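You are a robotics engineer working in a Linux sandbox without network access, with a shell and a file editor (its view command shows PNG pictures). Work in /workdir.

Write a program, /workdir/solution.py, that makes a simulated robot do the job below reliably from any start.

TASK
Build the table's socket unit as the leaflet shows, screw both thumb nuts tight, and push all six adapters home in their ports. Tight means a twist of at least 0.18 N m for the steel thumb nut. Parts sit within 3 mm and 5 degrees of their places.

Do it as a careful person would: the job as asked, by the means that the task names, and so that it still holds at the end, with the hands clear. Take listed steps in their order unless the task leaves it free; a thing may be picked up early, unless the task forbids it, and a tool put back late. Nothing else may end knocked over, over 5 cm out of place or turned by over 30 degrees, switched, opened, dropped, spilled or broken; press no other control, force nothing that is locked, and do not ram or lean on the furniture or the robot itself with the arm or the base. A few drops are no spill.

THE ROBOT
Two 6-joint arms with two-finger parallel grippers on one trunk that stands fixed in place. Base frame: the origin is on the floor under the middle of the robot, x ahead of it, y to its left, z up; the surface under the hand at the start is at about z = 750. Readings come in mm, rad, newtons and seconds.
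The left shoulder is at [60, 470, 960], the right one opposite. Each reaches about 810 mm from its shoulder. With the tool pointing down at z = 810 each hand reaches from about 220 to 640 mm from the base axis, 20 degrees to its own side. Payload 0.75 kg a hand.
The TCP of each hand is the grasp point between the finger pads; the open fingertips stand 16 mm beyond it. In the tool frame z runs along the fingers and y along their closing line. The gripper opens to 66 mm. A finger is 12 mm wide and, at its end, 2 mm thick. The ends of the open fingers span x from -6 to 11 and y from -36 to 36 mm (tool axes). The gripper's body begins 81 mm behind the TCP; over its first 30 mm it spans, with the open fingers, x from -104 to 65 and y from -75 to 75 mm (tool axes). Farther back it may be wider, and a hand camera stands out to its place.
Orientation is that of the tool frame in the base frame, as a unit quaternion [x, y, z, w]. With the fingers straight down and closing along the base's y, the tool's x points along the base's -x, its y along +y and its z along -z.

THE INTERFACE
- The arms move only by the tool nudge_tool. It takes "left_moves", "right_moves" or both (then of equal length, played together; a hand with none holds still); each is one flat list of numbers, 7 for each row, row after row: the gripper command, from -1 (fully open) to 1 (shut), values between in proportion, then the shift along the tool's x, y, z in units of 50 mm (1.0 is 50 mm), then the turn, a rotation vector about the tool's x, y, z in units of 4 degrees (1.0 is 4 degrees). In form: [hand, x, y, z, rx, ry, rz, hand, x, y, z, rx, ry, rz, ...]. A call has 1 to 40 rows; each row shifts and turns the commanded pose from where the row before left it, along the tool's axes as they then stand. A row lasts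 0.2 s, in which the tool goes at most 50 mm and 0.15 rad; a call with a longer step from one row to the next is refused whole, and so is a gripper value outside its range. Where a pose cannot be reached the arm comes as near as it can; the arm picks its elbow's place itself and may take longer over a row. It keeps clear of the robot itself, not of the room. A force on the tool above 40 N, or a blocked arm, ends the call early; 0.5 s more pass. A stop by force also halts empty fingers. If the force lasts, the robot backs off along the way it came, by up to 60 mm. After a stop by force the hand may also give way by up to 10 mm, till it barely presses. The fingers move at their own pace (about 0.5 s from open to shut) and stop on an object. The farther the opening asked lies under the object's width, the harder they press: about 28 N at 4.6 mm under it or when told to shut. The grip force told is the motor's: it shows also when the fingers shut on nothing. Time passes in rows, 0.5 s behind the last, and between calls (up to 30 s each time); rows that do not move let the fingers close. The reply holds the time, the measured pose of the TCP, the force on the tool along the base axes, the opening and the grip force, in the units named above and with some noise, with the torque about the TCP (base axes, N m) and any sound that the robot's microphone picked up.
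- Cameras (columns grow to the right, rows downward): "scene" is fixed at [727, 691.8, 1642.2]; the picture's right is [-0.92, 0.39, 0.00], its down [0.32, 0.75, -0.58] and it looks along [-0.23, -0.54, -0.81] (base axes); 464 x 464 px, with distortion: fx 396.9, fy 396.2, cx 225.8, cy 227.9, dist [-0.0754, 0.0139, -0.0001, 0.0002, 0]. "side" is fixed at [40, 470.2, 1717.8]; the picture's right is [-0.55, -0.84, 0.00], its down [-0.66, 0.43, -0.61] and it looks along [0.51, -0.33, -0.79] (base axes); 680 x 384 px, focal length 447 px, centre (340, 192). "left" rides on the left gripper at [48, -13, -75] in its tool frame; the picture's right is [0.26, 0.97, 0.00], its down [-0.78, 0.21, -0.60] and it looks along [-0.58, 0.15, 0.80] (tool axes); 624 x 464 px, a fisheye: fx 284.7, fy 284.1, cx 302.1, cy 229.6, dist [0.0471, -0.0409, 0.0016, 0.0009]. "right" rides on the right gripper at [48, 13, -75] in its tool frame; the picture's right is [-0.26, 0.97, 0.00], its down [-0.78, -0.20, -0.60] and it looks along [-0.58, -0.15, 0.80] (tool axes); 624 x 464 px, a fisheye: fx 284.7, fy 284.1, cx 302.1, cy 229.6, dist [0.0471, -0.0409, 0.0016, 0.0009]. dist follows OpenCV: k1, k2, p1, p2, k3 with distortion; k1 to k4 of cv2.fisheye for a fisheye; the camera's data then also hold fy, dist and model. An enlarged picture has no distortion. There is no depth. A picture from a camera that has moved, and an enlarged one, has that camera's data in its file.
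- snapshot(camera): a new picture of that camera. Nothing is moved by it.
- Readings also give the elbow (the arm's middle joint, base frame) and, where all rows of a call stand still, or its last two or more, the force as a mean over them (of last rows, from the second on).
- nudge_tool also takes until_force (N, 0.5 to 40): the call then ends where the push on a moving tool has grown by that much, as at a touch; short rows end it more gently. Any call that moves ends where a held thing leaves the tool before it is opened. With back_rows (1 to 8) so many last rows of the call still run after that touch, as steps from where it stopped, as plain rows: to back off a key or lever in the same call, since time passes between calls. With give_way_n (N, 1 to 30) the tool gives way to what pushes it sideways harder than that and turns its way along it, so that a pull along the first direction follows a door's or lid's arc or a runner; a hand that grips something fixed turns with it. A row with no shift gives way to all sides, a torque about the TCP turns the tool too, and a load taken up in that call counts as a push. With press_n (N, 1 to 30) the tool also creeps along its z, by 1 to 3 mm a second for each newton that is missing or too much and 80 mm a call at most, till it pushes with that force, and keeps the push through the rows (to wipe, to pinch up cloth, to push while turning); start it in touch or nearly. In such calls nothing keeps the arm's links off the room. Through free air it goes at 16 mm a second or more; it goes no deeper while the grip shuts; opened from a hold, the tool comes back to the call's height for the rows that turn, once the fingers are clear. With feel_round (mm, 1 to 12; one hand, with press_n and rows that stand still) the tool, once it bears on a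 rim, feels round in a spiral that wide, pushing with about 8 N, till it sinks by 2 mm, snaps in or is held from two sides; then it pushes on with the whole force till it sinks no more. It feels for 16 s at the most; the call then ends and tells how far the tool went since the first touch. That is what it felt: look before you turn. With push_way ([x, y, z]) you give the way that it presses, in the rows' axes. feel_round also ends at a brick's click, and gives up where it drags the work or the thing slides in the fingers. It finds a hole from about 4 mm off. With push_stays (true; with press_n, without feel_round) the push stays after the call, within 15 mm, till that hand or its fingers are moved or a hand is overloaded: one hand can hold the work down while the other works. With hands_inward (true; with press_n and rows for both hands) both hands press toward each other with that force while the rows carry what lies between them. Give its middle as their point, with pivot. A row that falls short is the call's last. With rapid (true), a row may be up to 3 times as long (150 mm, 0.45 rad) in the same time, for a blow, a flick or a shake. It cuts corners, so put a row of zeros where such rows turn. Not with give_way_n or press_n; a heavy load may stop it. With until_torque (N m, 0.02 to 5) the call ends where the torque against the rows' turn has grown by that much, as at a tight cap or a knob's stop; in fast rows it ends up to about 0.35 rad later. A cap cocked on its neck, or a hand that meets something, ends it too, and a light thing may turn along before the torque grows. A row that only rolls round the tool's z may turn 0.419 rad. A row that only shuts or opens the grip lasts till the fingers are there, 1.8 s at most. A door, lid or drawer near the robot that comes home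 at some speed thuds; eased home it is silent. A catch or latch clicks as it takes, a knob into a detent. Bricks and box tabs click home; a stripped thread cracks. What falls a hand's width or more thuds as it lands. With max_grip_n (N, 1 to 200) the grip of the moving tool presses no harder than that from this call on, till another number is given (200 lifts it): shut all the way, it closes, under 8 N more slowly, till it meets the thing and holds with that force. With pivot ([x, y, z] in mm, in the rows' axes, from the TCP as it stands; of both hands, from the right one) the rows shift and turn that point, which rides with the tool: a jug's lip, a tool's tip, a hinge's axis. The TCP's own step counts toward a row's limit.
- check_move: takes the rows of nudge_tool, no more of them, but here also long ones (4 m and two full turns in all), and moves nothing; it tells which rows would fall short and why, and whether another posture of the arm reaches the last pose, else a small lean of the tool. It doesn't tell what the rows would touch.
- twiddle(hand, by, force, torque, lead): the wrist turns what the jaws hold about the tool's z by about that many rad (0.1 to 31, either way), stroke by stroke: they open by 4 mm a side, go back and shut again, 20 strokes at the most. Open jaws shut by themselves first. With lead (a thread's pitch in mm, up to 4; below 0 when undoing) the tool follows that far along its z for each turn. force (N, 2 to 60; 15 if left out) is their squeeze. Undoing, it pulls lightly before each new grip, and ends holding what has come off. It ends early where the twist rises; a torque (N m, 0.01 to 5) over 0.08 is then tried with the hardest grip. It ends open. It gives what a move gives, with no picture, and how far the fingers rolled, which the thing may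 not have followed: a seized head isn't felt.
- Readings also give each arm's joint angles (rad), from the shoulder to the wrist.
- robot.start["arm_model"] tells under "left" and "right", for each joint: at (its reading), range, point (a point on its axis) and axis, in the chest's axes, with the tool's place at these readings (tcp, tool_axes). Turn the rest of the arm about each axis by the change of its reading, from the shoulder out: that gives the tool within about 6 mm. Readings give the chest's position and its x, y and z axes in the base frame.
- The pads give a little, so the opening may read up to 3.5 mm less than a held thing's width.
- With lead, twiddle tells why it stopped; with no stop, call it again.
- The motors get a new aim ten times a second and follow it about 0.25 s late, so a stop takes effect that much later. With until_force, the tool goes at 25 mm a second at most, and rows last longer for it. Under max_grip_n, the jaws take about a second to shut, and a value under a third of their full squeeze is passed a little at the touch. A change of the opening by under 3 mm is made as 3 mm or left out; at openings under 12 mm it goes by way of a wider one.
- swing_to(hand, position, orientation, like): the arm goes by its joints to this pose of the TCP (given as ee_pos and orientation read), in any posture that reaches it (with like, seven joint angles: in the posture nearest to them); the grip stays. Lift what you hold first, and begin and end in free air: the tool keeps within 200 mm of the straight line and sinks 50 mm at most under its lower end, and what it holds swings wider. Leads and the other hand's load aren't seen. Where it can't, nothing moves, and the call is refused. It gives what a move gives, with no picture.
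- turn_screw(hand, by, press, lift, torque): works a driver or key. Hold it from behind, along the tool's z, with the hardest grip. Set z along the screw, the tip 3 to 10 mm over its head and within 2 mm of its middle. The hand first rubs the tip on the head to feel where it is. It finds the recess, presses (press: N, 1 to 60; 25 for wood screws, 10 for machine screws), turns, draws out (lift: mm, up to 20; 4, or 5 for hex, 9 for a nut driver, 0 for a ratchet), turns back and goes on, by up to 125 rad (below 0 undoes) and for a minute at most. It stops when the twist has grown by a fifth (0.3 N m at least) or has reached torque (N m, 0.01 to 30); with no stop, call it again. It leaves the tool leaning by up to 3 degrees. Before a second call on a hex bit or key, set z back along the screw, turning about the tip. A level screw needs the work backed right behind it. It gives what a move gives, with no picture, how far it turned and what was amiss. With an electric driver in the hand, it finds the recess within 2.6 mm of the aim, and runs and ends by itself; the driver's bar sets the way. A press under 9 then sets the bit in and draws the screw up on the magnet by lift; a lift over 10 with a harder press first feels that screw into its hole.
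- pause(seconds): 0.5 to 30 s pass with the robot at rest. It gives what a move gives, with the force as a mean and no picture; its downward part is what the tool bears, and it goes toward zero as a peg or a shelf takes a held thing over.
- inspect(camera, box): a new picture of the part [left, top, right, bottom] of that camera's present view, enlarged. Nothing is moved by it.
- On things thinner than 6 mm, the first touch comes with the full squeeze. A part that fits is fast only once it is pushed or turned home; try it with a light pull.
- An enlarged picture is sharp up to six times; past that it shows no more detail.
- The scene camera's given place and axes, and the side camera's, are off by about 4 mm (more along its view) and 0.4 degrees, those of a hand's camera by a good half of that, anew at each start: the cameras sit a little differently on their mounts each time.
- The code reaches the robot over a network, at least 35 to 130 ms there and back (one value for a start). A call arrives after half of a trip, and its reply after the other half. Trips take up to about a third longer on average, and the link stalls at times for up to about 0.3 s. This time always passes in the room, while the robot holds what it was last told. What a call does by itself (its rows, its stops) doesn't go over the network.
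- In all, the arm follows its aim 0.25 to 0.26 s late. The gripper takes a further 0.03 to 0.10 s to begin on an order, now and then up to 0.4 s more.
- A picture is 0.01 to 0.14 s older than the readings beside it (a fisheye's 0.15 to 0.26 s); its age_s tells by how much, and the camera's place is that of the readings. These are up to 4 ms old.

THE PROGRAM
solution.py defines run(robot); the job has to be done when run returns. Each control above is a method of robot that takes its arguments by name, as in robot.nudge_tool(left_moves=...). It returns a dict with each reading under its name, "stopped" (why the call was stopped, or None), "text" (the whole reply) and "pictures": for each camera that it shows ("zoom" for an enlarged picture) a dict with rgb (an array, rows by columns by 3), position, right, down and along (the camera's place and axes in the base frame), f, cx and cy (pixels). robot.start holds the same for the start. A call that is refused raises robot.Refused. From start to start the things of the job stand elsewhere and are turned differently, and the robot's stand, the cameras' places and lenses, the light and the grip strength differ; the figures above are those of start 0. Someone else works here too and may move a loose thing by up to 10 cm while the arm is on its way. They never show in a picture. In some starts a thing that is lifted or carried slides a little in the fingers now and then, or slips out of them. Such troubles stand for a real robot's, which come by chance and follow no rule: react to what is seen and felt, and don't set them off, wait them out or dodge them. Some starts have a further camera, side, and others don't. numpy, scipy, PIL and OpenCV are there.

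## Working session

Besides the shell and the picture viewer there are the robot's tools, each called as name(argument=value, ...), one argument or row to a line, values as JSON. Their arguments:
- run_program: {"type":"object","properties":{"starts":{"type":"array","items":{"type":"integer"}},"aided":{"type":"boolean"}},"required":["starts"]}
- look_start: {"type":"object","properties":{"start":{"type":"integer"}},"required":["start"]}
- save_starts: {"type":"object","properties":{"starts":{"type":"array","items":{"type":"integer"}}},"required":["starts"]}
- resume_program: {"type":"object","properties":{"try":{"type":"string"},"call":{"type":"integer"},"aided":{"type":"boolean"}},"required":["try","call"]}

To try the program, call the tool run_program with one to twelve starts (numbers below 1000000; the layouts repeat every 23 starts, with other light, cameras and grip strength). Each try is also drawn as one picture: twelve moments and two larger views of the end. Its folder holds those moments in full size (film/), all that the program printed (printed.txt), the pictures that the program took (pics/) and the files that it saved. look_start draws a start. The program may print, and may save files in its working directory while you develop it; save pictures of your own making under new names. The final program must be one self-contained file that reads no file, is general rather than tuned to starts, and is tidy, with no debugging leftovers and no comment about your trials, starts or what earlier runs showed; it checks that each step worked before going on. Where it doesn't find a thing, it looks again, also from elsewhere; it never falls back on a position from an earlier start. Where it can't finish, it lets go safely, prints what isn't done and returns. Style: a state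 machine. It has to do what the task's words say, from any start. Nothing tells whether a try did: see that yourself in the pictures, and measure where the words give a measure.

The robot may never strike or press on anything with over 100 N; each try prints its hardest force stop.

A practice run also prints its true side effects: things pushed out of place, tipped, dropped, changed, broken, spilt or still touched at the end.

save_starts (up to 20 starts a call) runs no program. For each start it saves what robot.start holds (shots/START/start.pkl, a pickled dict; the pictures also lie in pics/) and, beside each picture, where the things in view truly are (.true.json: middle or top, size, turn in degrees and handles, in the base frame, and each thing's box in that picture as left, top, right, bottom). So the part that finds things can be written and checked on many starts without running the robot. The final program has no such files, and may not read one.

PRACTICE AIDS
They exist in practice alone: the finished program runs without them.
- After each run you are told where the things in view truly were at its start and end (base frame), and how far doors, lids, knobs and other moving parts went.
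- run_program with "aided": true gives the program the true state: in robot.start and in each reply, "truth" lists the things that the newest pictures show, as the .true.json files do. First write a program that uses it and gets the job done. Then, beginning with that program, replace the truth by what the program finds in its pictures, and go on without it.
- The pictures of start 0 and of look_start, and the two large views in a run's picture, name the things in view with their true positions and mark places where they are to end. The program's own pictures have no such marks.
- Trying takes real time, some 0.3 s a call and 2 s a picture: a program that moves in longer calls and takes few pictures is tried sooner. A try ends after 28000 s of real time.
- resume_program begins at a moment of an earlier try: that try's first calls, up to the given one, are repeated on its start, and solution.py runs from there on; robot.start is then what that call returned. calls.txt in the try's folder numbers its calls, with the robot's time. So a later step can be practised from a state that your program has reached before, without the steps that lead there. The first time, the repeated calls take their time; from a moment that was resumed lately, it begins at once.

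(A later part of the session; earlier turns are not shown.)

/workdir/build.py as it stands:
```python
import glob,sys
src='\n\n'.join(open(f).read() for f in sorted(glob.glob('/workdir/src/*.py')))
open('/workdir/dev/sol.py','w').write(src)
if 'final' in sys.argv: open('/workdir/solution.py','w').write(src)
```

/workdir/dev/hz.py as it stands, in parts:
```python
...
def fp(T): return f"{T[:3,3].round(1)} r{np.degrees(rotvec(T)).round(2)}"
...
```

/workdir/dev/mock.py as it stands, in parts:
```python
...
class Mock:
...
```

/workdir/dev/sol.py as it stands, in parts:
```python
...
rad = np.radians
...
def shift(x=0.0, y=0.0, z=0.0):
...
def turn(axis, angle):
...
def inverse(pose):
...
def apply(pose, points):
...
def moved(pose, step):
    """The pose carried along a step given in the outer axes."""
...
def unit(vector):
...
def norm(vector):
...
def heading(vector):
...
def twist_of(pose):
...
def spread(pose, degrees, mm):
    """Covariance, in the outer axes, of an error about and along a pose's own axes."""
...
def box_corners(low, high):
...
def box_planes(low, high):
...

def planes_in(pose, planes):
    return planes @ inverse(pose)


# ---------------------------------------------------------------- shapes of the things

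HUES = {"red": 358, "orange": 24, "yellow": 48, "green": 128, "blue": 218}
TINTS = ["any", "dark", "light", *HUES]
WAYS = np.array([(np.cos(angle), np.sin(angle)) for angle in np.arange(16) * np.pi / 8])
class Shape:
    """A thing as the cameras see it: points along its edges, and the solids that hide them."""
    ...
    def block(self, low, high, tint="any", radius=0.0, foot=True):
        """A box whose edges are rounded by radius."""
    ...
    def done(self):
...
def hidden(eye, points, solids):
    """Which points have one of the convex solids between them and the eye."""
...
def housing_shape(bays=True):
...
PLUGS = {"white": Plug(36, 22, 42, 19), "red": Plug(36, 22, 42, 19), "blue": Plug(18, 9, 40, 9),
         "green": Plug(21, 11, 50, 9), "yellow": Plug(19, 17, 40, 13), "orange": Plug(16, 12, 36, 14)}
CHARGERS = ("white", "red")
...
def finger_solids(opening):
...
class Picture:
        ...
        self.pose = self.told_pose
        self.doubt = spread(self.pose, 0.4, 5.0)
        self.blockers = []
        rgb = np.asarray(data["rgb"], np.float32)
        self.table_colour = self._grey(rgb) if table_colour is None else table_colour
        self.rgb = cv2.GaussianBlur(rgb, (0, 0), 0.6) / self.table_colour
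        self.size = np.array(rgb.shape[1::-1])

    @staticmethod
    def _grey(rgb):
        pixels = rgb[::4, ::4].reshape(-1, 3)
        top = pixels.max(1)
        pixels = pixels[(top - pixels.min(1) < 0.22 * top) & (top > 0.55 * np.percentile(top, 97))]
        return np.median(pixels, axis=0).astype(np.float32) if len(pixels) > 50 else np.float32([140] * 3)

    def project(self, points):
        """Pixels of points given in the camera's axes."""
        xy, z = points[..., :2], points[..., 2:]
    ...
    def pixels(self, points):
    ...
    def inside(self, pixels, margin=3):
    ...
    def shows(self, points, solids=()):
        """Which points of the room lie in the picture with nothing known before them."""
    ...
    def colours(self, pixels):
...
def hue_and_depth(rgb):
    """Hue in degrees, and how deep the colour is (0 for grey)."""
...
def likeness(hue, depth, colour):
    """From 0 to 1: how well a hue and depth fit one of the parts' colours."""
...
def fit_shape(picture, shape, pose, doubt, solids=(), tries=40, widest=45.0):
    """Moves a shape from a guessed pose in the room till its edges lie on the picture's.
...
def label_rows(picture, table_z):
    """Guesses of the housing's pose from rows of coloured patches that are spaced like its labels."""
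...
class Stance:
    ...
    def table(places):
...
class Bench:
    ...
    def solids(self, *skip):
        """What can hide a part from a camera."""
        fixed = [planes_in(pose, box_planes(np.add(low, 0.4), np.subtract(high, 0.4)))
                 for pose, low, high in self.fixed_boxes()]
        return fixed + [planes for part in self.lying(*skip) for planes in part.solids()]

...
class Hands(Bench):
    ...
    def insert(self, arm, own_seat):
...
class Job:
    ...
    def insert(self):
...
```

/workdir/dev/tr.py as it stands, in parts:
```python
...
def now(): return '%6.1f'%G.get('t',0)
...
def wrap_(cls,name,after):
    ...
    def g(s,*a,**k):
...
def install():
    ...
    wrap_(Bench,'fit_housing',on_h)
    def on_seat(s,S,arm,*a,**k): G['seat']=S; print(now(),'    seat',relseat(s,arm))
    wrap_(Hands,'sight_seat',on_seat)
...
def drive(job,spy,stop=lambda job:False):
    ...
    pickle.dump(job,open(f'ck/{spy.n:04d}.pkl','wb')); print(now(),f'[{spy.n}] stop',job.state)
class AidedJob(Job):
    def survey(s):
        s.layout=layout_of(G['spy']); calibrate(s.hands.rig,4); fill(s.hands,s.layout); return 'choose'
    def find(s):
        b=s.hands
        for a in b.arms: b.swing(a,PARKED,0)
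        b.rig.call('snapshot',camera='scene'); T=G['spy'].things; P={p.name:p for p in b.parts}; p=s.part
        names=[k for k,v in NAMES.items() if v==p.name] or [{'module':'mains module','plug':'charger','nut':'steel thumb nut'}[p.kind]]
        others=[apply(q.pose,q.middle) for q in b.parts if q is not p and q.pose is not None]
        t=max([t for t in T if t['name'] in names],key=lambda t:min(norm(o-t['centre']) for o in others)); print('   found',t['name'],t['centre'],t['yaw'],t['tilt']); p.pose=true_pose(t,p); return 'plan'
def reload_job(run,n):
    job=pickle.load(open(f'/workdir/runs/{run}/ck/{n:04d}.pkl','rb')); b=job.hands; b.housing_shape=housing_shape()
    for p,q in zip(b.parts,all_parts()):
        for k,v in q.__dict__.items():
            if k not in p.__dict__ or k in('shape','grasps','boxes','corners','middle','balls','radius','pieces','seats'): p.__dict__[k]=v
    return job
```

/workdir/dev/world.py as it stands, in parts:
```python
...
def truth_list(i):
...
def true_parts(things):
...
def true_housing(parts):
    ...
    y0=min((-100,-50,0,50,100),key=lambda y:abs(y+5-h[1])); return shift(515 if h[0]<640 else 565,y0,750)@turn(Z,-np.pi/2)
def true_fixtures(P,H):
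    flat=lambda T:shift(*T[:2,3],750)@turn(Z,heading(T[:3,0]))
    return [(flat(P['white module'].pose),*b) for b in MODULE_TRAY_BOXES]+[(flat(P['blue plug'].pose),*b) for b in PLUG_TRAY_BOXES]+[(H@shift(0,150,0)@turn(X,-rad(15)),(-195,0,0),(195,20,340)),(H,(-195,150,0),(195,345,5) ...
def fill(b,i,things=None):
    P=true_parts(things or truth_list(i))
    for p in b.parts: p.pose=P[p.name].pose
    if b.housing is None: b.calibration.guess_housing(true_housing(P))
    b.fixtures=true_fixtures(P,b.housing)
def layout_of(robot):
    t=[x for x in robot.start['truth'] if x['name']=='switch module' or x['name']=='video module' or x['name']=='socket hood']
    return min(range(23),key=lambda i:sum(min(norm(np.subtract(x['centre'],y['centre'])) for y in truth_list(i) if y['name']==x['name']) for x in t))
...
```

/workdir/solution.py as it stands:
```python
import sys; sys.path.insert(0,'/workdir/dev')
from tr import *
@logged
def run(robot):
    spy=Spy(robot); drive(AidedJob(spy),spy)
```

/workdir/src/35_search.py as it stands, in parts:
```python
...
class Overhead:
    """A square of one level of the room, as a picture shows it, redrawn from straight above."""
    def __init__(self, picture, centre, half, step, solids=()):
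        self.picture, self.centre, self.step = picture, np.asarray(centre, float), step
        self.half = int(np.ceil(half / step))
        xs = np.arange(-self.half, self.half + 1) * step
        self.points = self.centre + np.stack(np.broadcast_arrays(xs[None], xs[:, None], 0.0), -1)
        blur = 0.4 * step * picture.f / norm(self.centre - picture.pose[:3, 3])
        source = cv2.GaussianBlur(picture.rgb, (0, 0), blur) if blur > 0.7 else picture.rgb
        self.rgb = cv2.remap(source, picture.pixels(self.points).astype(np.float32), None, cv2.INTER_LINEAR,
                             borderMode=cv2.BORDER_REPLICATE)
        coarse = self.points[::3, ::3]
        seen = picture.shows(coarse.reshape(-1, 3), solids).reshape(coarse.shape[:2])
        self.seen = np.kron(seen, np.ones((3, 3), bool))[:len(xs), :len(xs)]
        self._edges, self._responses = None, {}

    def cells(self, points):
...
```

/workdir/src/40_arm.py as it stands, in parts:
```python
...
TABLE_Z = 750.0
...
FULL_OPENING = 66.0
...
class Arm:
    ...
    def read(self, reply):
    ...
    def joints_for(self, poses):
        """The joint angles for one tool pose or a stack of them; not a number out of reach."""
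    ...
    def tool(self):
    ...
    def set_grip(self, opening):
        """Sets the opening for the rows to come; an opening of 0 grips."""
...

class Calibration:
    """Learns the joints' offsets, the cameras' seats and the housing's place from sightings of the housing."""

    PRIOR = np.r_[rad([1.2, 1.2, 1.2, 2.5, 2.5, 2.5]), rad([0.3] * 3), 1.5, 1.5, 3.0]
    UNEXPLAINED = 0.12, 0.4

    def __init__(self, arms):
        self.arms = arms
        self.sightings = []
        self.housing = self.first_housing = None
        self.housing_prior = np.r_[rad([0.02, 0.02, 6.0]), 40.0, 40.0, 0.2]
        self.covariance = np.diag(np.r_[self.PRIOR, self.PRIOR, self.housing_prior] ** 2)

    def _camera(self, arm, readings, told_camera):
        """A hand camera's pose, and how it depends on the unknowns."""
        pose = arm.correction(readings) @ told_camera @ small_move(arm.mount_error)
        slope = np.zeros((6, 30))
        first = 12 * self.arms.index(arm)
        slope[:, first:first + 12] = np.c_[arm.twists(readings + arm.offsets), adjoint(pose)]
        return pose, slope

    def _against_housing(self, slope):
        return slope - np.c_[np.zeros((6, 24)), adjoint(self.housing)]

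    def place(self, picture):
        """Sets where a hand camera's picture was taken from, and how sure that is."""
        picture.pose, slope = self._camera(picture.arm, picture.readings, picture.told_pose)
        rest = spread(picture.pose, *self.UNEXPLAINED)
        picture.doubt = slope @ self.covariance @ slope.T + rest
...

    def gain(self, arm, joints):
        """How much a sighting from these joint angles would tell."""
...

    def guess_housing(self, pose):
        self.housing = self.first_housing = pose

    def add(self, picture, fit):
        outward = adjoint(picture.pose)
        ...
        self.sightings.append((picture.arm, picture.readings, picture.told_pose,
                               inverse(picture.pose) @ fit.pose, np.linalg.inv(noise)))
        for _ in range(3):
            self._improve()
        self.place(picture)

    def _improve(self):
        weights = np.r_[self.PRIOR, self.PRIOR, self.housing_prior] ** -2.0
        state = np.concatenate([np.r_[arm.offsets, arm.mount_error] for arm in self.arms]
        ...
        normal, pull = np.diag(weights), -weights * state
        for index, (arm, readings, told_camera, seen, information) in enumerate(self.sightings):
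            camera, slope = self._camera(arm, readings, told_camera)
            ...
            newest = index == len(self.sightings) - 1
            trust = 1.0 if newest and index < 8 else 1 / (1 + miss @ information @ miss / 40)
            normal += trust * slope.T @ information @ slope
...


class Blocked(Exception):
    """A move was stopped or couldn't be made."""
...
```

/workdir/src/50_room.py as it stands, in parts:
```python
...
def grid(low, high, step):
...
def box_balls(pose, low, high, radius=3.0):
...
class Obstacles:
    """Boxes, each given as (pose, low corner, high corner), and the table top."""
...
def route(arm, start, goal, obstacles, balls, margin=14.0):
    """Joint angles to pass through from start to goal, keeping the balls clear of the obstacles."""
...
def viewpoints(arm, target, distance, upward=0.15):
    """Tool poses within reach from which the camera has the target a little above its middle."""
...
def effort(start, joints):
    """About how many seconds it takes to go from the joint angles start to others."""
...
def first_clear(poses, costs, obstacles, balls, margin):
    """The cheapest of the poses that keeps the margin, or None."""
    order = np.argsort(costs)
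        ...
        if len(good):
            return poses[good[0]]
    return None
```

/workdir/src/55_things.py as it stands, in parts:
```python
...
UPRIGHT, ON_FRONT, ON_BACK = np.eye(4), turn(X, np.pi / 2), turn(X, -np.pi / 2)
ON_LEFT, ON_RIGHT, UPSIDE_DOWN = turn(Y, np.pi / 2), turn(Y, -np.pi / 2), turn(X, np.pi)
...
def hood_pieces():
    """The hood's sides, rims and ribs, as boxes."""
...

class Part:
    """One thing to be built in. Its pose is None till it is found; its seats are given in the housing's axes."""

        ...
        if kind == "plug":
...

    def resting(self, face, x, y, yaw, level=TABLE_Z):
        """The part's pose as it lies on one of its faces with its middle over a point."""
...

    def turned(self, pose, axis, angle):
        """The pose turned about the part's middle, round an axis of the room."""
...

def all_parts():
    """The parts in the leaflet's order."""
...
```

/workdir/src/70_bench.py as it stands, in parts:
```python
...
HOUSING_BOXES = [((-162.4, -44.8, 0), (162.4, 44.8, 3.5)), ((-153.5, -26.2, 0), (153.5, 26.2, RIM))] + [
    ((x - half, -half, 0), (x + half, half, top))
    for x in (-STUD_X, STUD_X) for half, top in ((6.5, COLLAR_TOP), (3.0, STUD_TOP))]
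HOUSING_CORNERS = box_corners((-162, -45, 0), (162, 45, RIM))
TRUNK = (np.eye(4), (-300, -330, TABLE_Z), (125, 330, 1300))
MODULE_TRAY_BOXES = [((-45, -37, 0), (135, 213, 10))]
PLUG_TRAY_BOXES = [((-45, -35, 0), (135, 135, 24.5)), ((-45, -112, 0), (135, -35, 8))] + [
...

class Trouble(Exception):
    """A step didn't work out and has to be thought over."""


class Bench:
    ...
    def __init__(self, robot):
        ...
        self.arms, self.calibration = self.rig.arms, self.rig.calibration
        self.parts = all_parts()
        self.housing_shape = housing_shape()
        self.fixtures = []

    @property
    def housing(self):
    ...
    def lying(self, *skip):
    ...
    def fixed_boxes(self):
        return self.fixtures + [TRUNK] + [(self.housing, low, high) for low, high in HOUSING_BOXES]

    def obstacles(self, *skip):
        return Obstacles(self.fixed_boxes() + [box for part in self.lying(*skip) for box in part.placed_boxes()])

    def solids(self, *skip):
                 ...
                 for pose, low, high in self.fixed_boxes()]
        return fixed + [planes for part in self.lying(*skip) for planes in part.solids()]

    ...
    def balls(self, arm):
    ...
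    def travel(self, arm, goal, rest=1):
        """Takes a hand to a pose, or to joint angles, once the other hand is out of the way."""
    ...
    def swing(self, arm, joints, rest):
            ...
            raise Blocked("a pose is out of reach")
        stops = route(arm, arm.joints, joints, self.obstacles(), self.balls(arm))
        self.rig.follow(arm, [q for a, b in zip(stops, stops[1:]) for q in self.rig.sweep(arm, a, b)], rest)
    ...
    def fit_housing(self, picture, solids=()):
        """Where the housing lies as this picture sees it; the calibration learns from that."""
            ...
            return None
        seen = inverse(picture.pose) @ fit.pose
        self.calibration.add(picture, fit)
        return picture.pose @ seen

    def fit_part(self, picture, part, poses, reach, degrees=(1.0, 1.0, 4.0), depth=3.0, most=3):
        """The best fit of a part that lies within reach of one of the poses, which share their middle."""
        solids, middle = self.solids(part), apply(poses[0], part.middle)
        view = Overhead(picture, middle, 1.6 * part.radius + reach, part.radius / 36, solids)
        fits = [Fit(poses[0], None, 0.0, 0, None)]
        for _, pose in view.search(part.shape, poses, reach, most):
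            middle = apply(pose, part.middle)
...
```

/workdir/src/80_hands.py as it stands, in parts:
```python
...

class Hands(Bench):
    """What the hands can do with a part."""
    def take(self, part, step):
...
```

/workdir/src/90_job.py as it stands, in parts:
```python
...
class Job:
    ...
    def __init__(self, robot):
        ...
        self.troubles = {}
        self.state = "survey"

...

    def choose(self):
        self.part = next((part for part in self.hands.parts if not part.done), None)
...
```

```bash
cd /workdir && python3 - <<'E'
import re
def sub(path,a,b,count=1):
    s=open(path).read(); assert a in s,(path,a); open(path,'w').write(s.replace(a,b,count))
# ---- calibration that allows the housing to slide
s=open('src/40_arm.py').read()
a=s.index('class Calibration:'); b=s.index('    def _camera(self')
s=s[:a]+'''class Calibration:
    """Learns the joints' offsets, the cameras' seats and the housing's place from sightings of the housing."""

    ARM_DOUBT = np.r_[rad([1.2, 1.2, 1.2, 2.5, 2.5, 2.5]), rad([0.3] * 3), 1.5, 1.5, 3.0]
    HOUSING_DOUBT = np.r_[rad([0.02, 0.02, 6.0]), 40.0, 40.0, 0.2]
    UNEXPLAINED = 0.12, 0.4

    def __init__(self, arms):
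        self.arms = arms
        self.covariance = np.diag(np.r_[self.ARM_DOUBT, self.ARM_DOUBT, self.HOUSING_DOUBT] ** 2)
        self.count = 0
        self.restart(None)

    def restart(self, housing, degrees=0.0, mm=0.0):
        """Goes on from what has been learnt so far, with a housing that may have slid about this pose."""
        self.housing = self.first_housing = housing
        self.covariance[24:, 24:] += np.diag([0, 0, rad(degrees), mm, mm, 0]) ** 2
        self.weights = np.linalg.inv(self.covariance)
        self.first_errors = self._errors()
        self.sightings = []

    def _errors(self):
        return np.concatenate([np.r_[arm.offsets, arm.mount_error] for arm in self.arms])

'''+s[b:]
s=s.replace('''    def guess_housing(self, pose):
        self.housing = self.first_housing = pose

''','')
s=s.replace('''np.linalg.inv(noise)))
        for _ in range(3):''','''np.linalg.inv(noise)))
        self.count += 1
        for _ in range(3):''')
a=s.index("        weights = np.r_[self.PRIOR"); b=s.index("        for index, (arm, readings")
s=s[:a]+'''        state = np.r_[self._errors() - self.first_errors, twist_of(inverse(self.first_housing) @ self.housing)]
        normal, pull = self.weights.copy(), -self.weights @ state
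'''+s[b:]
s=s.replace("trust = 1.0 if newest and index < 8 else","trust = 1.0 if newest and self.count < 9 else")
open('src/40_arm.py','w').write(s)

# ---- things
s=open('src/55_things.py').read()
a=s.index('class Part:'); b=s.index('    def resting(self')
s=s[:a]+'''class Thing:
    """Something on the table, made of boxes. Its pose is None till it is found."""

    def __init__(self, shape, more_boxes=()):
        self.shape = shape
        self.boxes = shape.boxes + [np.array(box, float) for box in more_boxes]
        self.corners = np.concatenate([box_corners(low, high) for low, high in self.boxes])
        self.middle = (shape.boxes[0][0] + shape.boxes[-1][1]) / 2
        self.radius = np.linalg.norm(self.corners - self.middle, axis=1).max()
        self.pose = None

    @property
    def centre(self):
        return apply(self.pose, self.middle)

    def placed_boxes(self):
        return [(self.pose, low, high) for low, high in self.boxes]

    def solids(self):
        return [planes_in(self.pose, planes) for planes in self.shape.solids]


class Tray(Thing):
    """A tray with slots, given by the colours of the parts that belong in them."""

    def __init__(self, kind, blocks, pins, slots):
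        shape = Shape(4.0)
        for low, high in blocks:
            shape.block(low, high, foot=False)
        super().__init__(shape.done(), [((x - 2.5, y - 2.5, 0), (x + 2.5, y + 2.5, 20)) for x, y in pins])
        self.kind, self.slots = kind, slots

    def place_under(self, parts):
        """Takes the pose that puts most of the parts in their slots, if two or more are."""
        parts = [part for part in parts if part.kind == self.kind and part.colour in self.slots and part.pose[2, 2] > 0.9]
        slots = np.array([(*self.slots[part.colour], 0) for part in parts], float)
        places = np.array([(*part.pose[:2, 3], TABLE_Z) for part in parts])
        best = 1.0
        for i, j in itertools.combinations(range(len(parts)), 2):
            yaw = heading(places[j] - places[i]) - heading(slots[j] - slots[i])
            pose = shift(*(places[i] + places[j]) / 2) @ turn(Z, yaw) @ shift(*-(slots[i] + slots[j]) / 2)
            lined_up = np.array([abs(part.pose[:3, 0] @ pose[:3, 0]) > np.cos(rad(7)) for part in parts])
            score = (lined_up * np.maximum(0, 1 - (np.linalg.norm(apply(pose, slots) - places, axis=1) / 8) ** 2)).sum()
            if score > best:
                best, self.pose = score, pose


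PLUG_TRAY_TOP = 24.5


def all_trays():
    return [Tray("module", [((-45, -37, 0), (135, 213, 10))], [],
                 {"white": (0, 0), "green": (95, 0), "yellow": (-5, 90), "red": (90, 90), "blue": (-15, 180),
                  "orange": (40, 180), "black": (95, 180)}),
            Tray("plug", [((-45, -112, 0), (135, -35, 8)), ((-45, -35, 0), (135, 135, PLUG_TRAY_TOP))], [(0, -80), (85, -80)],
                 {"blue": (0, 0), "orange": (0, 55), "green": (90, 55), "yellow": (90, 105)})]


class Part(Thing):
    """A thing to be built in. Its seats are given in the housing's axes; so is its pose once it sits in one."""

    def __init__(self, kind, colour, shape, grasps, seats):
        tips = []
        if kind == "plug":
            width, depth, _, tip = PLUGS[colour]
            tips = [((-0.35 * width, -0.2 * depth, -tip), (0.35 * width, 0.2 * depth, 0))]
        super().__init__(shape, tips)
        self.kind, self.colour, self.grasps, self.seats = kind, colour, grasps, seats
        self.name = f"{colour} {kind}"
        self.tone = "steel" if kind == "nut" else colour
        self.pieces = hood_pieces() if kind == "hood" else [] if kind == "nut" else shape.boxes
        self.balls = np.concatenate([box_balls(np.eye(4), low, high, 7.0 if kind == "hood" else 4.0)
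                                     for low, high in self.boxes])
        self.in_housing = None
        self.done = False

'''+s[b:]
s=s.replace('''    def turned(self, pose, axis, angle):''','''    def ways_of_lying(self, x, y):
        """The likely poses over a point of the table, then the less likely ones."""
        def turns(faces, span, level=TABLE_Z):
            return [self.resting(face, x, y, rad(yaw), level) for face in faces
                    for yaw in np.arange(0, span, min(12, 550 / self.radius))]

        if self.kind == "hood":
            return turns([UPRIGHT], 360), []
        if self.kind == "nut":
            return turns([UPRIGHT], 1) + turns([ON_FRONT], 360), turns([UPSIDE_DOWN], 1)
        if self.kind == "module":
            return turns([UPRIGHT], 180), turns([ON_FRONT, ON_LEFT], 360) + turns([UPSIDE_DOWN], 180)
        standing = turns([UPRIGHT], 180, TABLE_Z + PLUG_TRAY_TOP - PLUGS[self.colour].tip)
        others = turns([ON_LEFT], 360) + turns([UPSIDE_DOWN], 180)
        return (turns([ON_FRONT], 360), standing + others) if self.colour in CHARGERS else (
            standing, turns([ON_FRONT], 360) + others)

    def turned(self, pose, axis, angle):''')
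open('src/55_things.py','w').write(s)

# ---- bench
s=open('src/70_bench.py').read()
a=s.index('MODULE_TRAY_BOXES'); b=s.index('\n\nclass Trouble')
s=s[:a]+'''UNSURVEYED = (np.eye(4), (340, -600, TABLE_Z), (900, 600, TABLE_Z + 80))
BACK_OF_TABLE = (np.eye(4), (660, -330, TABLE_Z), (900, 330, TABLE_Z + 350))
LEAFLET_BOXES = [(shift(y=150) @ turn(X, -rad(15)), (-195, 0, 0), (195, 20, 340)), (np.eye(4), (-195, 150, 0), (195, 345, 5))]
'''+s[b:]
s=s.replace('''        self.parts = all_parts()
        self.housing_shape = housing_shape()
        self.fixtures = []
''','''        self.parts, self.trays = all_parts(), all_trays()
        self.housing_shape = housing_shape()
        self.fixtures = [BACK_OF_TABLE]
        self.surveyed = False
''')
s=s.replace('''        return self.fixtures + [TRUNK] + [(self.housing, low, high) for low, high in HOUSING_BOXES]

    def obstacles(self, *skip):
        return Obstacles(self.fixed_boxes() + [box for part in self.lying(*skip) for box in part.placed_boxes()])
''','''        return self.fixtures + [TRUNK] + [(self.housing, *box) for box in HOUSING_BOXES if self.housing is not None]

    def known(self, *skip):
        return self.lying(*skip) + [tray for tray in self.trays if tray.pose is not None and tray not in skip]

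    def obstacles(self, *skip):
        boxes = [box for thing in self.known(*skip) for box in thing.placed_boxes()]
        return Obstacles(self.fixed_boxes() + boxes + [UNSURVEYED] * (not self.surveyed))
''')
s=s.replace("return fixed + [planes for part in self.lying(*skip) for planes in part.solids()]","return fixed + [planes for thing in self.known(*skip) for planes in thing.solids()]")
s=s.replace('''        self.calibration.add(picture, fit)
        return picture.pose @ seen
''','''        self.calibration.add(picture, fit)
        for part in self.parts:
            if part.in_housing is not None:
                part.pose = self.housing @ part.in_housing
        return picture.pose @ seen
''')
s=s.replace("solids, middle = self.solids(part), apply(poses[0], part.middle)\n        view = Overhead(picture, middle, 1.6 * part.radius + reach, part.radius / 36, solids)",
 "solids, middle = self.solids(part), apply(poses[0], part.middle)\n        view = Overhead(picture, middle, 1.6 * part.radius + reach, part.radius / 36, solids)")
open('src/70_bench.py','w').write(s)
E
cat > src/75_lookout.py <<'E'
# ---------------------------------------------------------------- finding things

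WORK_AREA = (250, -600, TABLE_Z + 20), (830, 600, TABLE_Z + 20)
LABEL_PLACES = [(490, 0), (490, 110), (490, -110), (570, 0), (410, 0)]


def tone_map(rgb, tone):
    """From 0 to 1: how well colours suit a part."""
    hue, depth = hue_and_depth(rgb)
    if tone in HUES:
        return likeness(hue, depth, tone)
    value, plain = rgb.mean(-1), np.clip((0.3 - depth) / 0.1, 0, 1)
    if tone == "white":
        return plain * np.clip((value - 1.08) / 0.15, 0, 1)
    return plain if tone == "steel" else np.clip((0.62 - value) / 0.15, 0, 1)


def promising_spots(view, part, free, most):
    """The free points of a view from above that look most like the part."""
    if part.kind == "nut":
        tone = cv2.cornerMinEigenVal(np.log(view.rgb.mean(2) + 0.2), 7)
        score = cv2.GaussianBlur(np.sqrt(np.maximum(tone, 0)) * free * tone_map(view.rgb, part.tone), (0, 0), 2) / 0.25
    else:
        tone = (tone_map(view.rgb, part.tone) * free).astype(np.float32)
        score = cv2.GaussianBlur(tone, (0, 0), min(0.3 * part.radius, 30) / view.step)
    score, spots = score.astype(np.float32), []
    while len(spots) < most and score.max() > 0.12:
        line, col = np.unravel_index(score.argmax(), score.shape)
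        spots.append(view.points[line, col])
        cv2.circle(score, (int(col), int(line)), round(1.3 * part.radius / view.step), 0, -1)
    return spots


def tone_share(picture, part, pose, solids):
    """The share of a part's body, as seen in this pose, that has the part's colour."""
    low, high = part.shape.boxes[0]
    points = apply(pose, grid(0.8 * low + 0.2 * high, 0.2 * low + 0.8 * high, 0.2 * part.radius))
    points = points[picture.shows(points, solids)]
    return float(tone_map(picture.colours(picture.pixels(points)[None]), part.tone).mean()) if len(points) else 0.0


class Lookout(Bench):
    """Finds the housing and the parts with the hands' cameras."""

    def go_to_view(self, arm, poses, costs):
        """Takes a hand to the cheapest of the poses that is clear, and returns its number."""
        costs = costs + 0.12 * effort(arm.joints, arm.joints_for(poses))
        index = first_clear(poses, costs, self.obstacles(), self.balls(arm), 22)
        if index is None:
            raise Blocked("no viewpoint is clear")
        self.travel(arm, poses[index])
        return index

    def find_housing(self, arm):
        """Looks for the housing's row of labels."""
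        for x, y in LABEL_PLACES:
            poses, ways = viewpoints(arm, np.array([x, y * arm.side, TABLE_Z]), 330, 0.45)
            self.go_to_view(arm, poses, 1.2 * ways[:, 2] + 0.36 * np.abs((poses @ arm.mount)[:, 0, 0]))
            picture, solids = self.rig.picture(arm), [planes for part in self.lying() for planes in part.solids()]
            fits = [fit_shape(picture, self.housing_shape, guess, spread(guess, (5, 5, 4), (8, 8, 25)), solids)
                    for guess in label_rows(picture, TABLE_Z)]
            best = max(fits, key=lambda fit: fit.support, default=None)
            if best is not None and best.support > 0.55:
                if self.housing is None:
                    self.calibration.restart(shift(*best.pose[:2, 3], TABLE_Z) @ turn(Z, heading(best.pose[:3, 0])))
                self.learn_housing(picture, best)
                return
        raise Trouble("the housing wasn't found")

    def calibrate(self, arm):
        """Looks at the housing from the places that tell most about this arm's errors."""
        self.find_housing(arm)
        sightings = 0
        for _ in range(8):
            poses, ways = viewpoints(arm, apply(self.housing, (-50 * arm.side, 0, 15)), 240)
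            poses = poses[ways[:, 2] < -0.6]
            joints = arm.joints_for(poses)
            gains = np.array([self.calibration.gain(arm, angles) for angles in joints])
            self.go_to_view(arm, poses, 5 * (effort(arm.joints, joints) < 0.8) - gains)
            sightings += self.fit_housing(self.rig.picture(arm, apply(self.housing, HOUSING_CORNERS))) is not None
            if sightings == 4:
                break
        self.fixtures = [(self.housing @ pose, low, high) for pose, low, high in LEAFLET_BOXES]

    def overviews(self, arm, cells):
        """Tool poses over the table, and how well each shows each of the cells."""
        targets = grid((330, -120 * arm.side, TABLE_Z), (730, 480 * arm.side, TABLE_Z), 140)
        poses = np.concatenate([viewpoints(arm, target, 330, 0.45)[0][::7] for target in targets])
        camera, solids = arm.camera, self.solids(*self.known())
        fingers = [planes_in(inverse(arm.mount), planes) for planes in finger_solids(FULL_OPENING)]
        rims = (cells[:, None] + 30 * np.array([X, -X, Y, -Y])).reshape(-1, 3)
        qualities = []
        for pose in poses @ arm.mount:
            local, rays = apply(inverse(pose), rims), pose[:3, 3] - cells
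            seen = camera.inside(camera.project(local), 20) & ~hidden(np.zeros(3), local, fingers)
            seen = seen.reshape(-1, 4).all(1) & ~hidden(pose[:3, 3], cells, solids[:2])
            distance = np.linalg.norm(rays, axis=1)
            qualities.append(seen * np.clip((rays[:, 2] / distance - 0.5) / 0.25, 0, 1) * np.clip((560 - distance) / 160, 0, 1))
        return poses, np.array(qualities)

    def look_for(self, parts, near=None, views=14):
        """Goes from view to view over the table, at first round a point, till the parts are found."""
        cells = grid(*WORK_AREA, 58)
        wish = np.where(cells[:, 0] > 340, 1.0, 0.15)
        if near is not None:
            wish = 0.1 * wish + 4 * np.exp(-((cells - near)[:, :2] ** 2).sum(1) / 120 ** 2)
        options = {arm: self.overviews(arm, cells) for arm in self.arms}
        last = None
        for _ in range(views):
            if all(part.pose is not None for part in parts):
                break
            arm = max(self.arms, key=lambda arm: (options[arm][1] @ wish).max() * (1.6 if arm is last else 1))
            poses, qualities = options[arm]
            arm.set_grip(FULL_OPENING)
            gains = qualities @ wish
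            index = self.go_to_view(arm, poses, -3 * gains / gains.max())
            self.search_view(arm)
            wish, last = wish * (1 - 0.9 * qualities[index]), arm
            qualities[np.linalg.norm(poses[:, :3, 3] - poses[index, :3, 3], axis=1) < 50] *= 0.3

    def search_view(self, arm):
        """Takes a closer look at each spot in view that may be a missing part."""
        picture = self.rig.picture(arm)
        eye = picture.pose[:3, 3]
        view = Overhead(picture, (540, 0, TABLE_Z + 1), 620, 2.0)
        rays = view.points - eye
        near = (np.linalg.norm(rays, axis=2) < 540) & (unit(rays)[..., 2] < -0.55)
        near &= ((view.points > np.subtract(WORK_AREA[0], 50)) & (view.points < np.add(WORK_AREA[1], 30))).all(2)
        tried = []
        for part in sorted(self.missing(), key=lambda part: (part.tone not in HUES, part.kind == "nut")):
            boxes = self.fixed_boxes() + [box for other in self.lying() for box in other.placed_boxes()]
            solids = [planes_in(pose, box_planes(np.subtract(low, 5), np.add(high, 5))) for pose, low, high in boxes]
            free = near & cv2.erode(view.shown(solids).astype(np.uint8), np.ones((7, 7), np.uint8)).astype(bool)
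            for spot in promising_spots(view, part, free, 3):
                if part.pose is None and not any(tone == part.tone and norm(spot - other) < 20 for tone, other in tried):
                    tried.append((part.tone, spot))
                    self.identify(arm, eye, spot, [other for other in self.missing() if other.tone == part.tone])

    def missing(self):
        return [part for part in self.parts if part.pose is None and all(arm.load is not part for arm in self.arms)]

    def identify(self, arm, eye, spot, parts):
        """Finds out which of the parts, if any, lies between the eye and a spot of the table."""
        def on_ray(z):
            return spot + (eye - spot) * (z - spot[2]) / (eye[2] - spot[2])

        half = max(1.5 * part.radius + 18 for part in parts)
        picture = self.rig.picture(arm, on_ray(TABLE_Z + 25) + half * np.array([X, -X, Y, -Y]))
        found = []
        for likelihood in (0, 1):
            for part in {part.kind: part for part in reversed(parts)}.values():
                poses = part.ways_of_lying(0, 0)[likelihood]
                if poses:
                    poses = [moved(pose, on_ray(apply(pose, part.middle)[2]) * (1, 1, 0)) for pose in poses]
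                    fit = self.fit_lying(picture, part, poses)
                    if fit.count > 50 and tone_share(picture, part, fit.pose, self.solids()) > 0.45:
                        found.append((fit.support, part, fit.pose))
            support, part, pose = max(found, key=lambda entry: entry[0], default=(0, None, None))
            if support > (0.62 if part and part.kind == "nut" else 0.75):
                part.pose = pose
                return

    def fit_lying(self, picture, part, poses):
        """The best fit near one of the poses, or else for a part that leans on something."""
        fit = self.fit_part(picture, part, poses, 0.6 * part.radius + 8, (0.7, 0.7, 4.0), 6.0, 4)
        if part.kind == "plug" and 0.3 < fit.support < 0.9:
            leaning = [part.turned(part.turned(fit.pose, np.r_[way, 0], rad(angle)), Z, rad(yaw))
                       for way in WAYS[::2] for angle in (12, 24, 34) for yaw in (-8, 0, 8)]
            other = self.fit_part(picture, part, leaning, 8, (6.0, 6.0, 4.0), 6.0, 4)
            if other.support > fit.support + 0.05:
                return other
        return fit

    def survey(self):
        self.look_for(self.parts)
        for tray in self.trays:
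            tray.place_under(self.lying())
        self.surveyed = True
E
python3 - <<'E'
def sub(path,a,b,count=1):
    s=open(path).read(); assert a in s,(path,a); open(path,'w').write(s.replace(a,b,count))
sub('/workdir/src/35_search.py','''        coarse = self.points[::3, ::3]
        seen = picture.shows(coarse.reshape(-1, 3), solids).reshape(coarse.shape[:2])
        self.seen = np.kron(seen, np.ones((3, 3), bool))[:len(xs), :len(xs)]
        self._edges, self._responses = None, {}
''','''        self.seen = self.shown(solids)
        self._edges, self._responses = None, {}

    def shown(self, solids):
        """Which cells the picture shows, with none of the solids before them."""
        coarse, size = self.points[::3, ::3], len(self.points)
        seen = self.picture.shows(coarse.reshape(-1, 3), solids).reshape(coarse.shape[:2])
        return np.kron(seen, np.ones((3, 3), bool))[1:size + 1, 1:size + 1] if size % 3 else np.kron(seen, np.ones((3, 3), bool))
''')
sub('/workdir/src/35_search.py','''        coarse, size = self.points[::3, ::3], len(self.points)
        seen = self.picture.shows(coarse.reshape(-1, 3), solids).reshape(coarse.shape[:2])
        return np.kron(seen, np.ones((3, 3), bool))[1:size + 1, 1:size + 1] if size % 3 else np.kron(seen, np.ones((3, 3), bool))
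''','''        coarse, nearest = self.points[1::3, 1::3], np.arange(len(self.points)) // 3
        seen = self.picture.shows(coarse.reshape(-1, 3), solids).reshape(coarse.shape[:2])
        return seen.take(nearest, 0, mode="clip").take(nearest, 1, mode="clip")
''')
sub('/workdir/src/50_room.py','"""The cheapest of the poses that keeps','"""The number of the cheapest pose that keeps')
sub('/workdir/src/50_room.py','return poses[good[0]]','return good[0]')
sub('/workdir/src/70_bench.py','''        seen = inverse(picture.pose) @ fit.pose
        self.calibration.add(picture, fit)
        for part in self.parts:
            if part.in_housing is not None:
                part.pose = self.housing @ part.in_housing
        return picture.pose @ seen
''','''        seen = inverse(picture.pose) @ fit.pose
        self.learn_housing(picture, fit)
        return picture.pose @ seen

    def learn_housing(self, picture, fit):
        self.calibration.add(picture, fit)
        for part in self.parts:
            if part.in_housing is not None:
                part.pose = self.housing @ part.in_housing
''')
sub('/workdir/src/80_hands.py','class Hands(Bench)','class Hands(Lookout)')
sub('/workdir/src/90_job.py','''    def choose(self):''','''    def calibrate(self):
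        for arm in self.hands.arms:
            self.hands.calibrate(arm)
        return "survey"

    def survey(self):
        self.hands.survey()
        return "choose"

    def choose(self):''')
sub('/workdir/src/90_job.py','self.state = "survey"','self.state = "calibrate"')
sub('/workdir/src/70_bench.py','''        stops = route(arm, arm.joints, joints, self.obstacles(), self.balls(arm))''','''        stops = route(arm, arm.joints, joints, self.obstacles(), self.balls(arm))''')
# dev harness
s=open('/workdir/dev/world.py').read()
a=s.index('def true_fixtures'); b=s.index('def layout_of')
s=s[:a]+'''def fill(b,i,things=None):
    P=true_parts(things or truth_list(i))
    for p in b.parts: p.pose=P[p.name].pose
    if b.housing is None: b.calibration.restart(true_housing(P))
    b.fixtures=[(b.housing@p,l,h) for p,l,h in LEAFLET_BOXES]; b.surveyed=True
    for t in b.trays: t.place_under(b.parts)
'''+s[b:]
open('/workdir/dev/world.py','w').write(s)
sub('/workdir/dev/tr.py','''    def on_seat(''','''    def on_ident(s,r,arm,eye,spot,parts): print(now(),'  identify',parts[0].tone,spot[:2],'->',[p.name for p in parts if p.pose is not None])
    wrap_(Lookout,'identify',on_ident)
    wrap_(Lookout,'search_view',lambda s,r,arm:print(now(),'  view',arm.name,(arm.tool@arm.mount)[:3,3].round(),'missing',[p.name for p in s.missing()]))
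    def on_seat(''')
s=open('/workdir/dev/tr.py').read()
a=s.index('class AidedJob'); b=s.index('def reload_job')
s=s[:a]+'''def report(b,i):
    T=truth_list(i); worst=0
    for p in b.parts:
        if p.pose is None: print('MISSING',p.name); continue
        lo,hi=p.corners.min(0),p.corners.max(0); c=apply(p.pose,(lo+hi)/2); t=min(T,key=lambda t:norm(c-t['centre']))
        print('R',p.name,t['name'],(c-t['centre']).round(1),'tilt %.0f/%d'%(np.degrees(np.arccos(p.pose[2,2].clip(-1,1))),t['tilt']))
    print('trays',[None if t.pose is None else fp(t.pose) for t in b.trays],'housing',fp(b.housing))
'''+s[b:]
open('/workdir/dev/tr.py','w').write(s)
E
python3 build.py; cd dev; cat > u3.py <<'E'
from tr import *
from mock import Mock
b=Hands(Mock(0)); fill(b,0); print([fp(t.pose) for t in b.trays])
t=time.time(); cells=grid(*WORK_AREA,58); opt={a:b.overviews(a,cells) for a in b.arms}; print(time.time()-t,len(cells),[len(o[0]) for o in opt.values()])
wish=np.where(cells[:,0]>340,1,.15); last=None
for k in range(10):
    arm=max(b.arms,key=lambda a:(opt[a][1]@wish).max()*(1.6 if a is last else 1)); poses,q=opt[arm]; g=q@wish
    i=first_clear(poses,-g,b.obstacles(),b.balls(arm),22); C=poses[i]@arm.mount; print(arm.name,g[i].round(1),wish.sum().round(1),C[:3,3].round(),C[:3,2]); wish=wish*(1-.9*q[i]); last=arm
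    if k in(3,5,7): print('\n'.join(''.join('%d'%min(9,10*w) for w in r[::-1]) for r in wish.reshape(11,-1)[::-1]))
E
python3 u3.py
```

```text
['[420. 395. 750.] r[  0.   0. -90.]', '[ 500. -205.  750.] r[  0.   0. -90.]']Traceback (most recent call last):
  File "/workdir/dev/u3.py", line 4, in <module>
    t=time.time(); cells=grid(*WORK_AREA,58); opt={a:b.overviews(a,cells) for a in b.arms}; print(time.time()-t,len(cells),[len(o[0]) for o in opt.values()])
                                                     ~~~~~~~~~~~^^^^^^^^^
  File "/workdir/dev/sol.py", line 1753, in overviews
    targets = grid((330, -120 * arm.side, TABLE_Z), (730, 480 * arm.side, TABLE_Z), 140)
  File "/workdir/dev/sol.py", line 1074, in grid
    axes = [np.linspace(a, b, int(np.ceil((b - a) / step)) + 1) for a, b in zip(low, high)]
            ~~~~~~~~~~~^^^^^^^^^^^^^^^^^^^^^^^^^^^^^^^^^^^^^^^^
    raise ValueError(
        f"Number of samples, {num}, must be non-negative."
    )
ValueError: Number of samples, -3, must be non-negative.
```

```bash
cd /workdir && cat > dev/ed.py <<'E'
def sub(path,a,b,count=1):
    if not path.startswith('/'):
        import glob; path=glob.glob('/workdir/src/'+path+'*')[0]
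    s=open(path).read(); assert a in s,(path,a); open(path,'w').write(s.replace(a,b,count))
def cut(path,a,b,new):
    "replace from marker a up to (not including) marker b; b=None: to the end"
    if not path.startswith('/'):
        import glob; path=glob.glob('/workdir/src/'+path+'*')[0]
    s=open(path).read(); i=s.index(a); j=len(s) if b is None else s.index(b,i+1); open(path,'w').write(s[:i]+new+s[j:])
E
cd dev && python3 - <<'E'
from ed import *
sub('50','int(np.ceil((b - a) / step))','int(np.ceil(abs(b - a) / step))')
sub('75','camera, solids = arm.camera, self.solids(*self.known())','camera, solids = arm.camera, box_solids(self.fixtures)')
sub('75','solids[:2]','solids')
sub('75','''            solids = [planes_in(pose, box_planes(np.subtract(low, 5), np.add(high, 5))) for pose, low, high in boxes]
            free = near & cv2.erode(view.shown(solids).astype''','''            free = near & cv2.erode(view.shown(box_solids(boxes, 5)).astype''')
sub('10','''def planes_in(pose, planes):
    return planes @ inverse(pose)
''','''def planes_in(pose, planes):
    return planes @ inverse(pose)


def box_solids(boxes, margin=0.0):
    """The planes round boxes that are given as (pose, low corner, high corner)."""
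    return [planes_in(pose, box_planes(np.subtract(low, margin), np.add(high, margin))) for pose, low, high in boxes]
''')
cut('70','        fixed = [planes_in(pose, box_planes(np.add(low, 0.4)','\n    @staticmethod','''        return box_solids(self.fixed_boxes(), -0.4) + [planes for thing in self.known(*skip) for planes in thing.solids()]
''')
E
cd ..; python3 build.py; cd dev; python3 u3.py
```

```text
['[420. 395. 750.] r[  0.   0. -90.]', '[ 500. -205.  750.] r[  0.   0. -90.]']
2.0549354553222656 242 [975, 976]
right 50.2 204.6 [ 532. -333. 1059.] [ 0.18  0.13 -0.97]
right 30.5 159.4 [ 411.   66. 1017.] [ 0.21  0.02 -0.98]
right 23.8 132.0 [ 456. -336. 1079.] [ 0.31  0.23 -0.92]
left 36.0 110.5 [ 483.  329. 1043.] [-0.12  0.06 -0.99]
9997699999999954339899
9754339999999710001178
9521009999999500000357
9200095432222200000025
9100053100062000090003
9000641000510000000009
9000000000040000000001
9000000000001000000009
3109500000000990000019
0001110001011100010011
1001111101111000111111
left 16.5 78.1 [ 579.  500. 1043.] [ 0.08  0.1  -0.99]
left 11.9 63.3 [ 654.  479. 1071.] [-0.14 -0.2  -0.97]
2110002579999954339899
0000000368999710001178
0000002999999500000357
0000000122222200000025
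0000000000062000090003
0000000000510000000009
0000000000040000000001
0000000000001000000009
3103200000000990000019
0000110001011100010011
1001111101111000111111
left 7.8 52.6 [ 399.   93. 1059.] [ 0.18 -0.13 -0.97]
right 11.7 45.5 [ 562. -447. 1066.] [ 0.37 -0.06 -0.93]
2110002579999854331124
0000000368999500000000
0000002999999300000000
0000000000002200000005
0000000000002000000003
0000000000000000000009
0000000000000000000000
0000000000001000000000
3103200000000030000009
0000000000000000010011
1001100000011000111111
right 6.8 35.0 [ 656. -258. 1071.] [-0.18  0.15 -0.97]
right 4.2 28.9 [ 564. -387. 1065.] [ 0.19 -0.64 -0.75]
```

```bash
cd /workdir && cat > solution.py <<'E'
import sys; sys.path.insert(0,'/workdir/dev')
from tr import *
@logged
def run(robot):
    spy=Spy(robot); job=Job(spy); drive(job,spy,lambda j:j.state=='choose'); report(job.hands,layout_of(spy))
E
```

```text
(no output)
```

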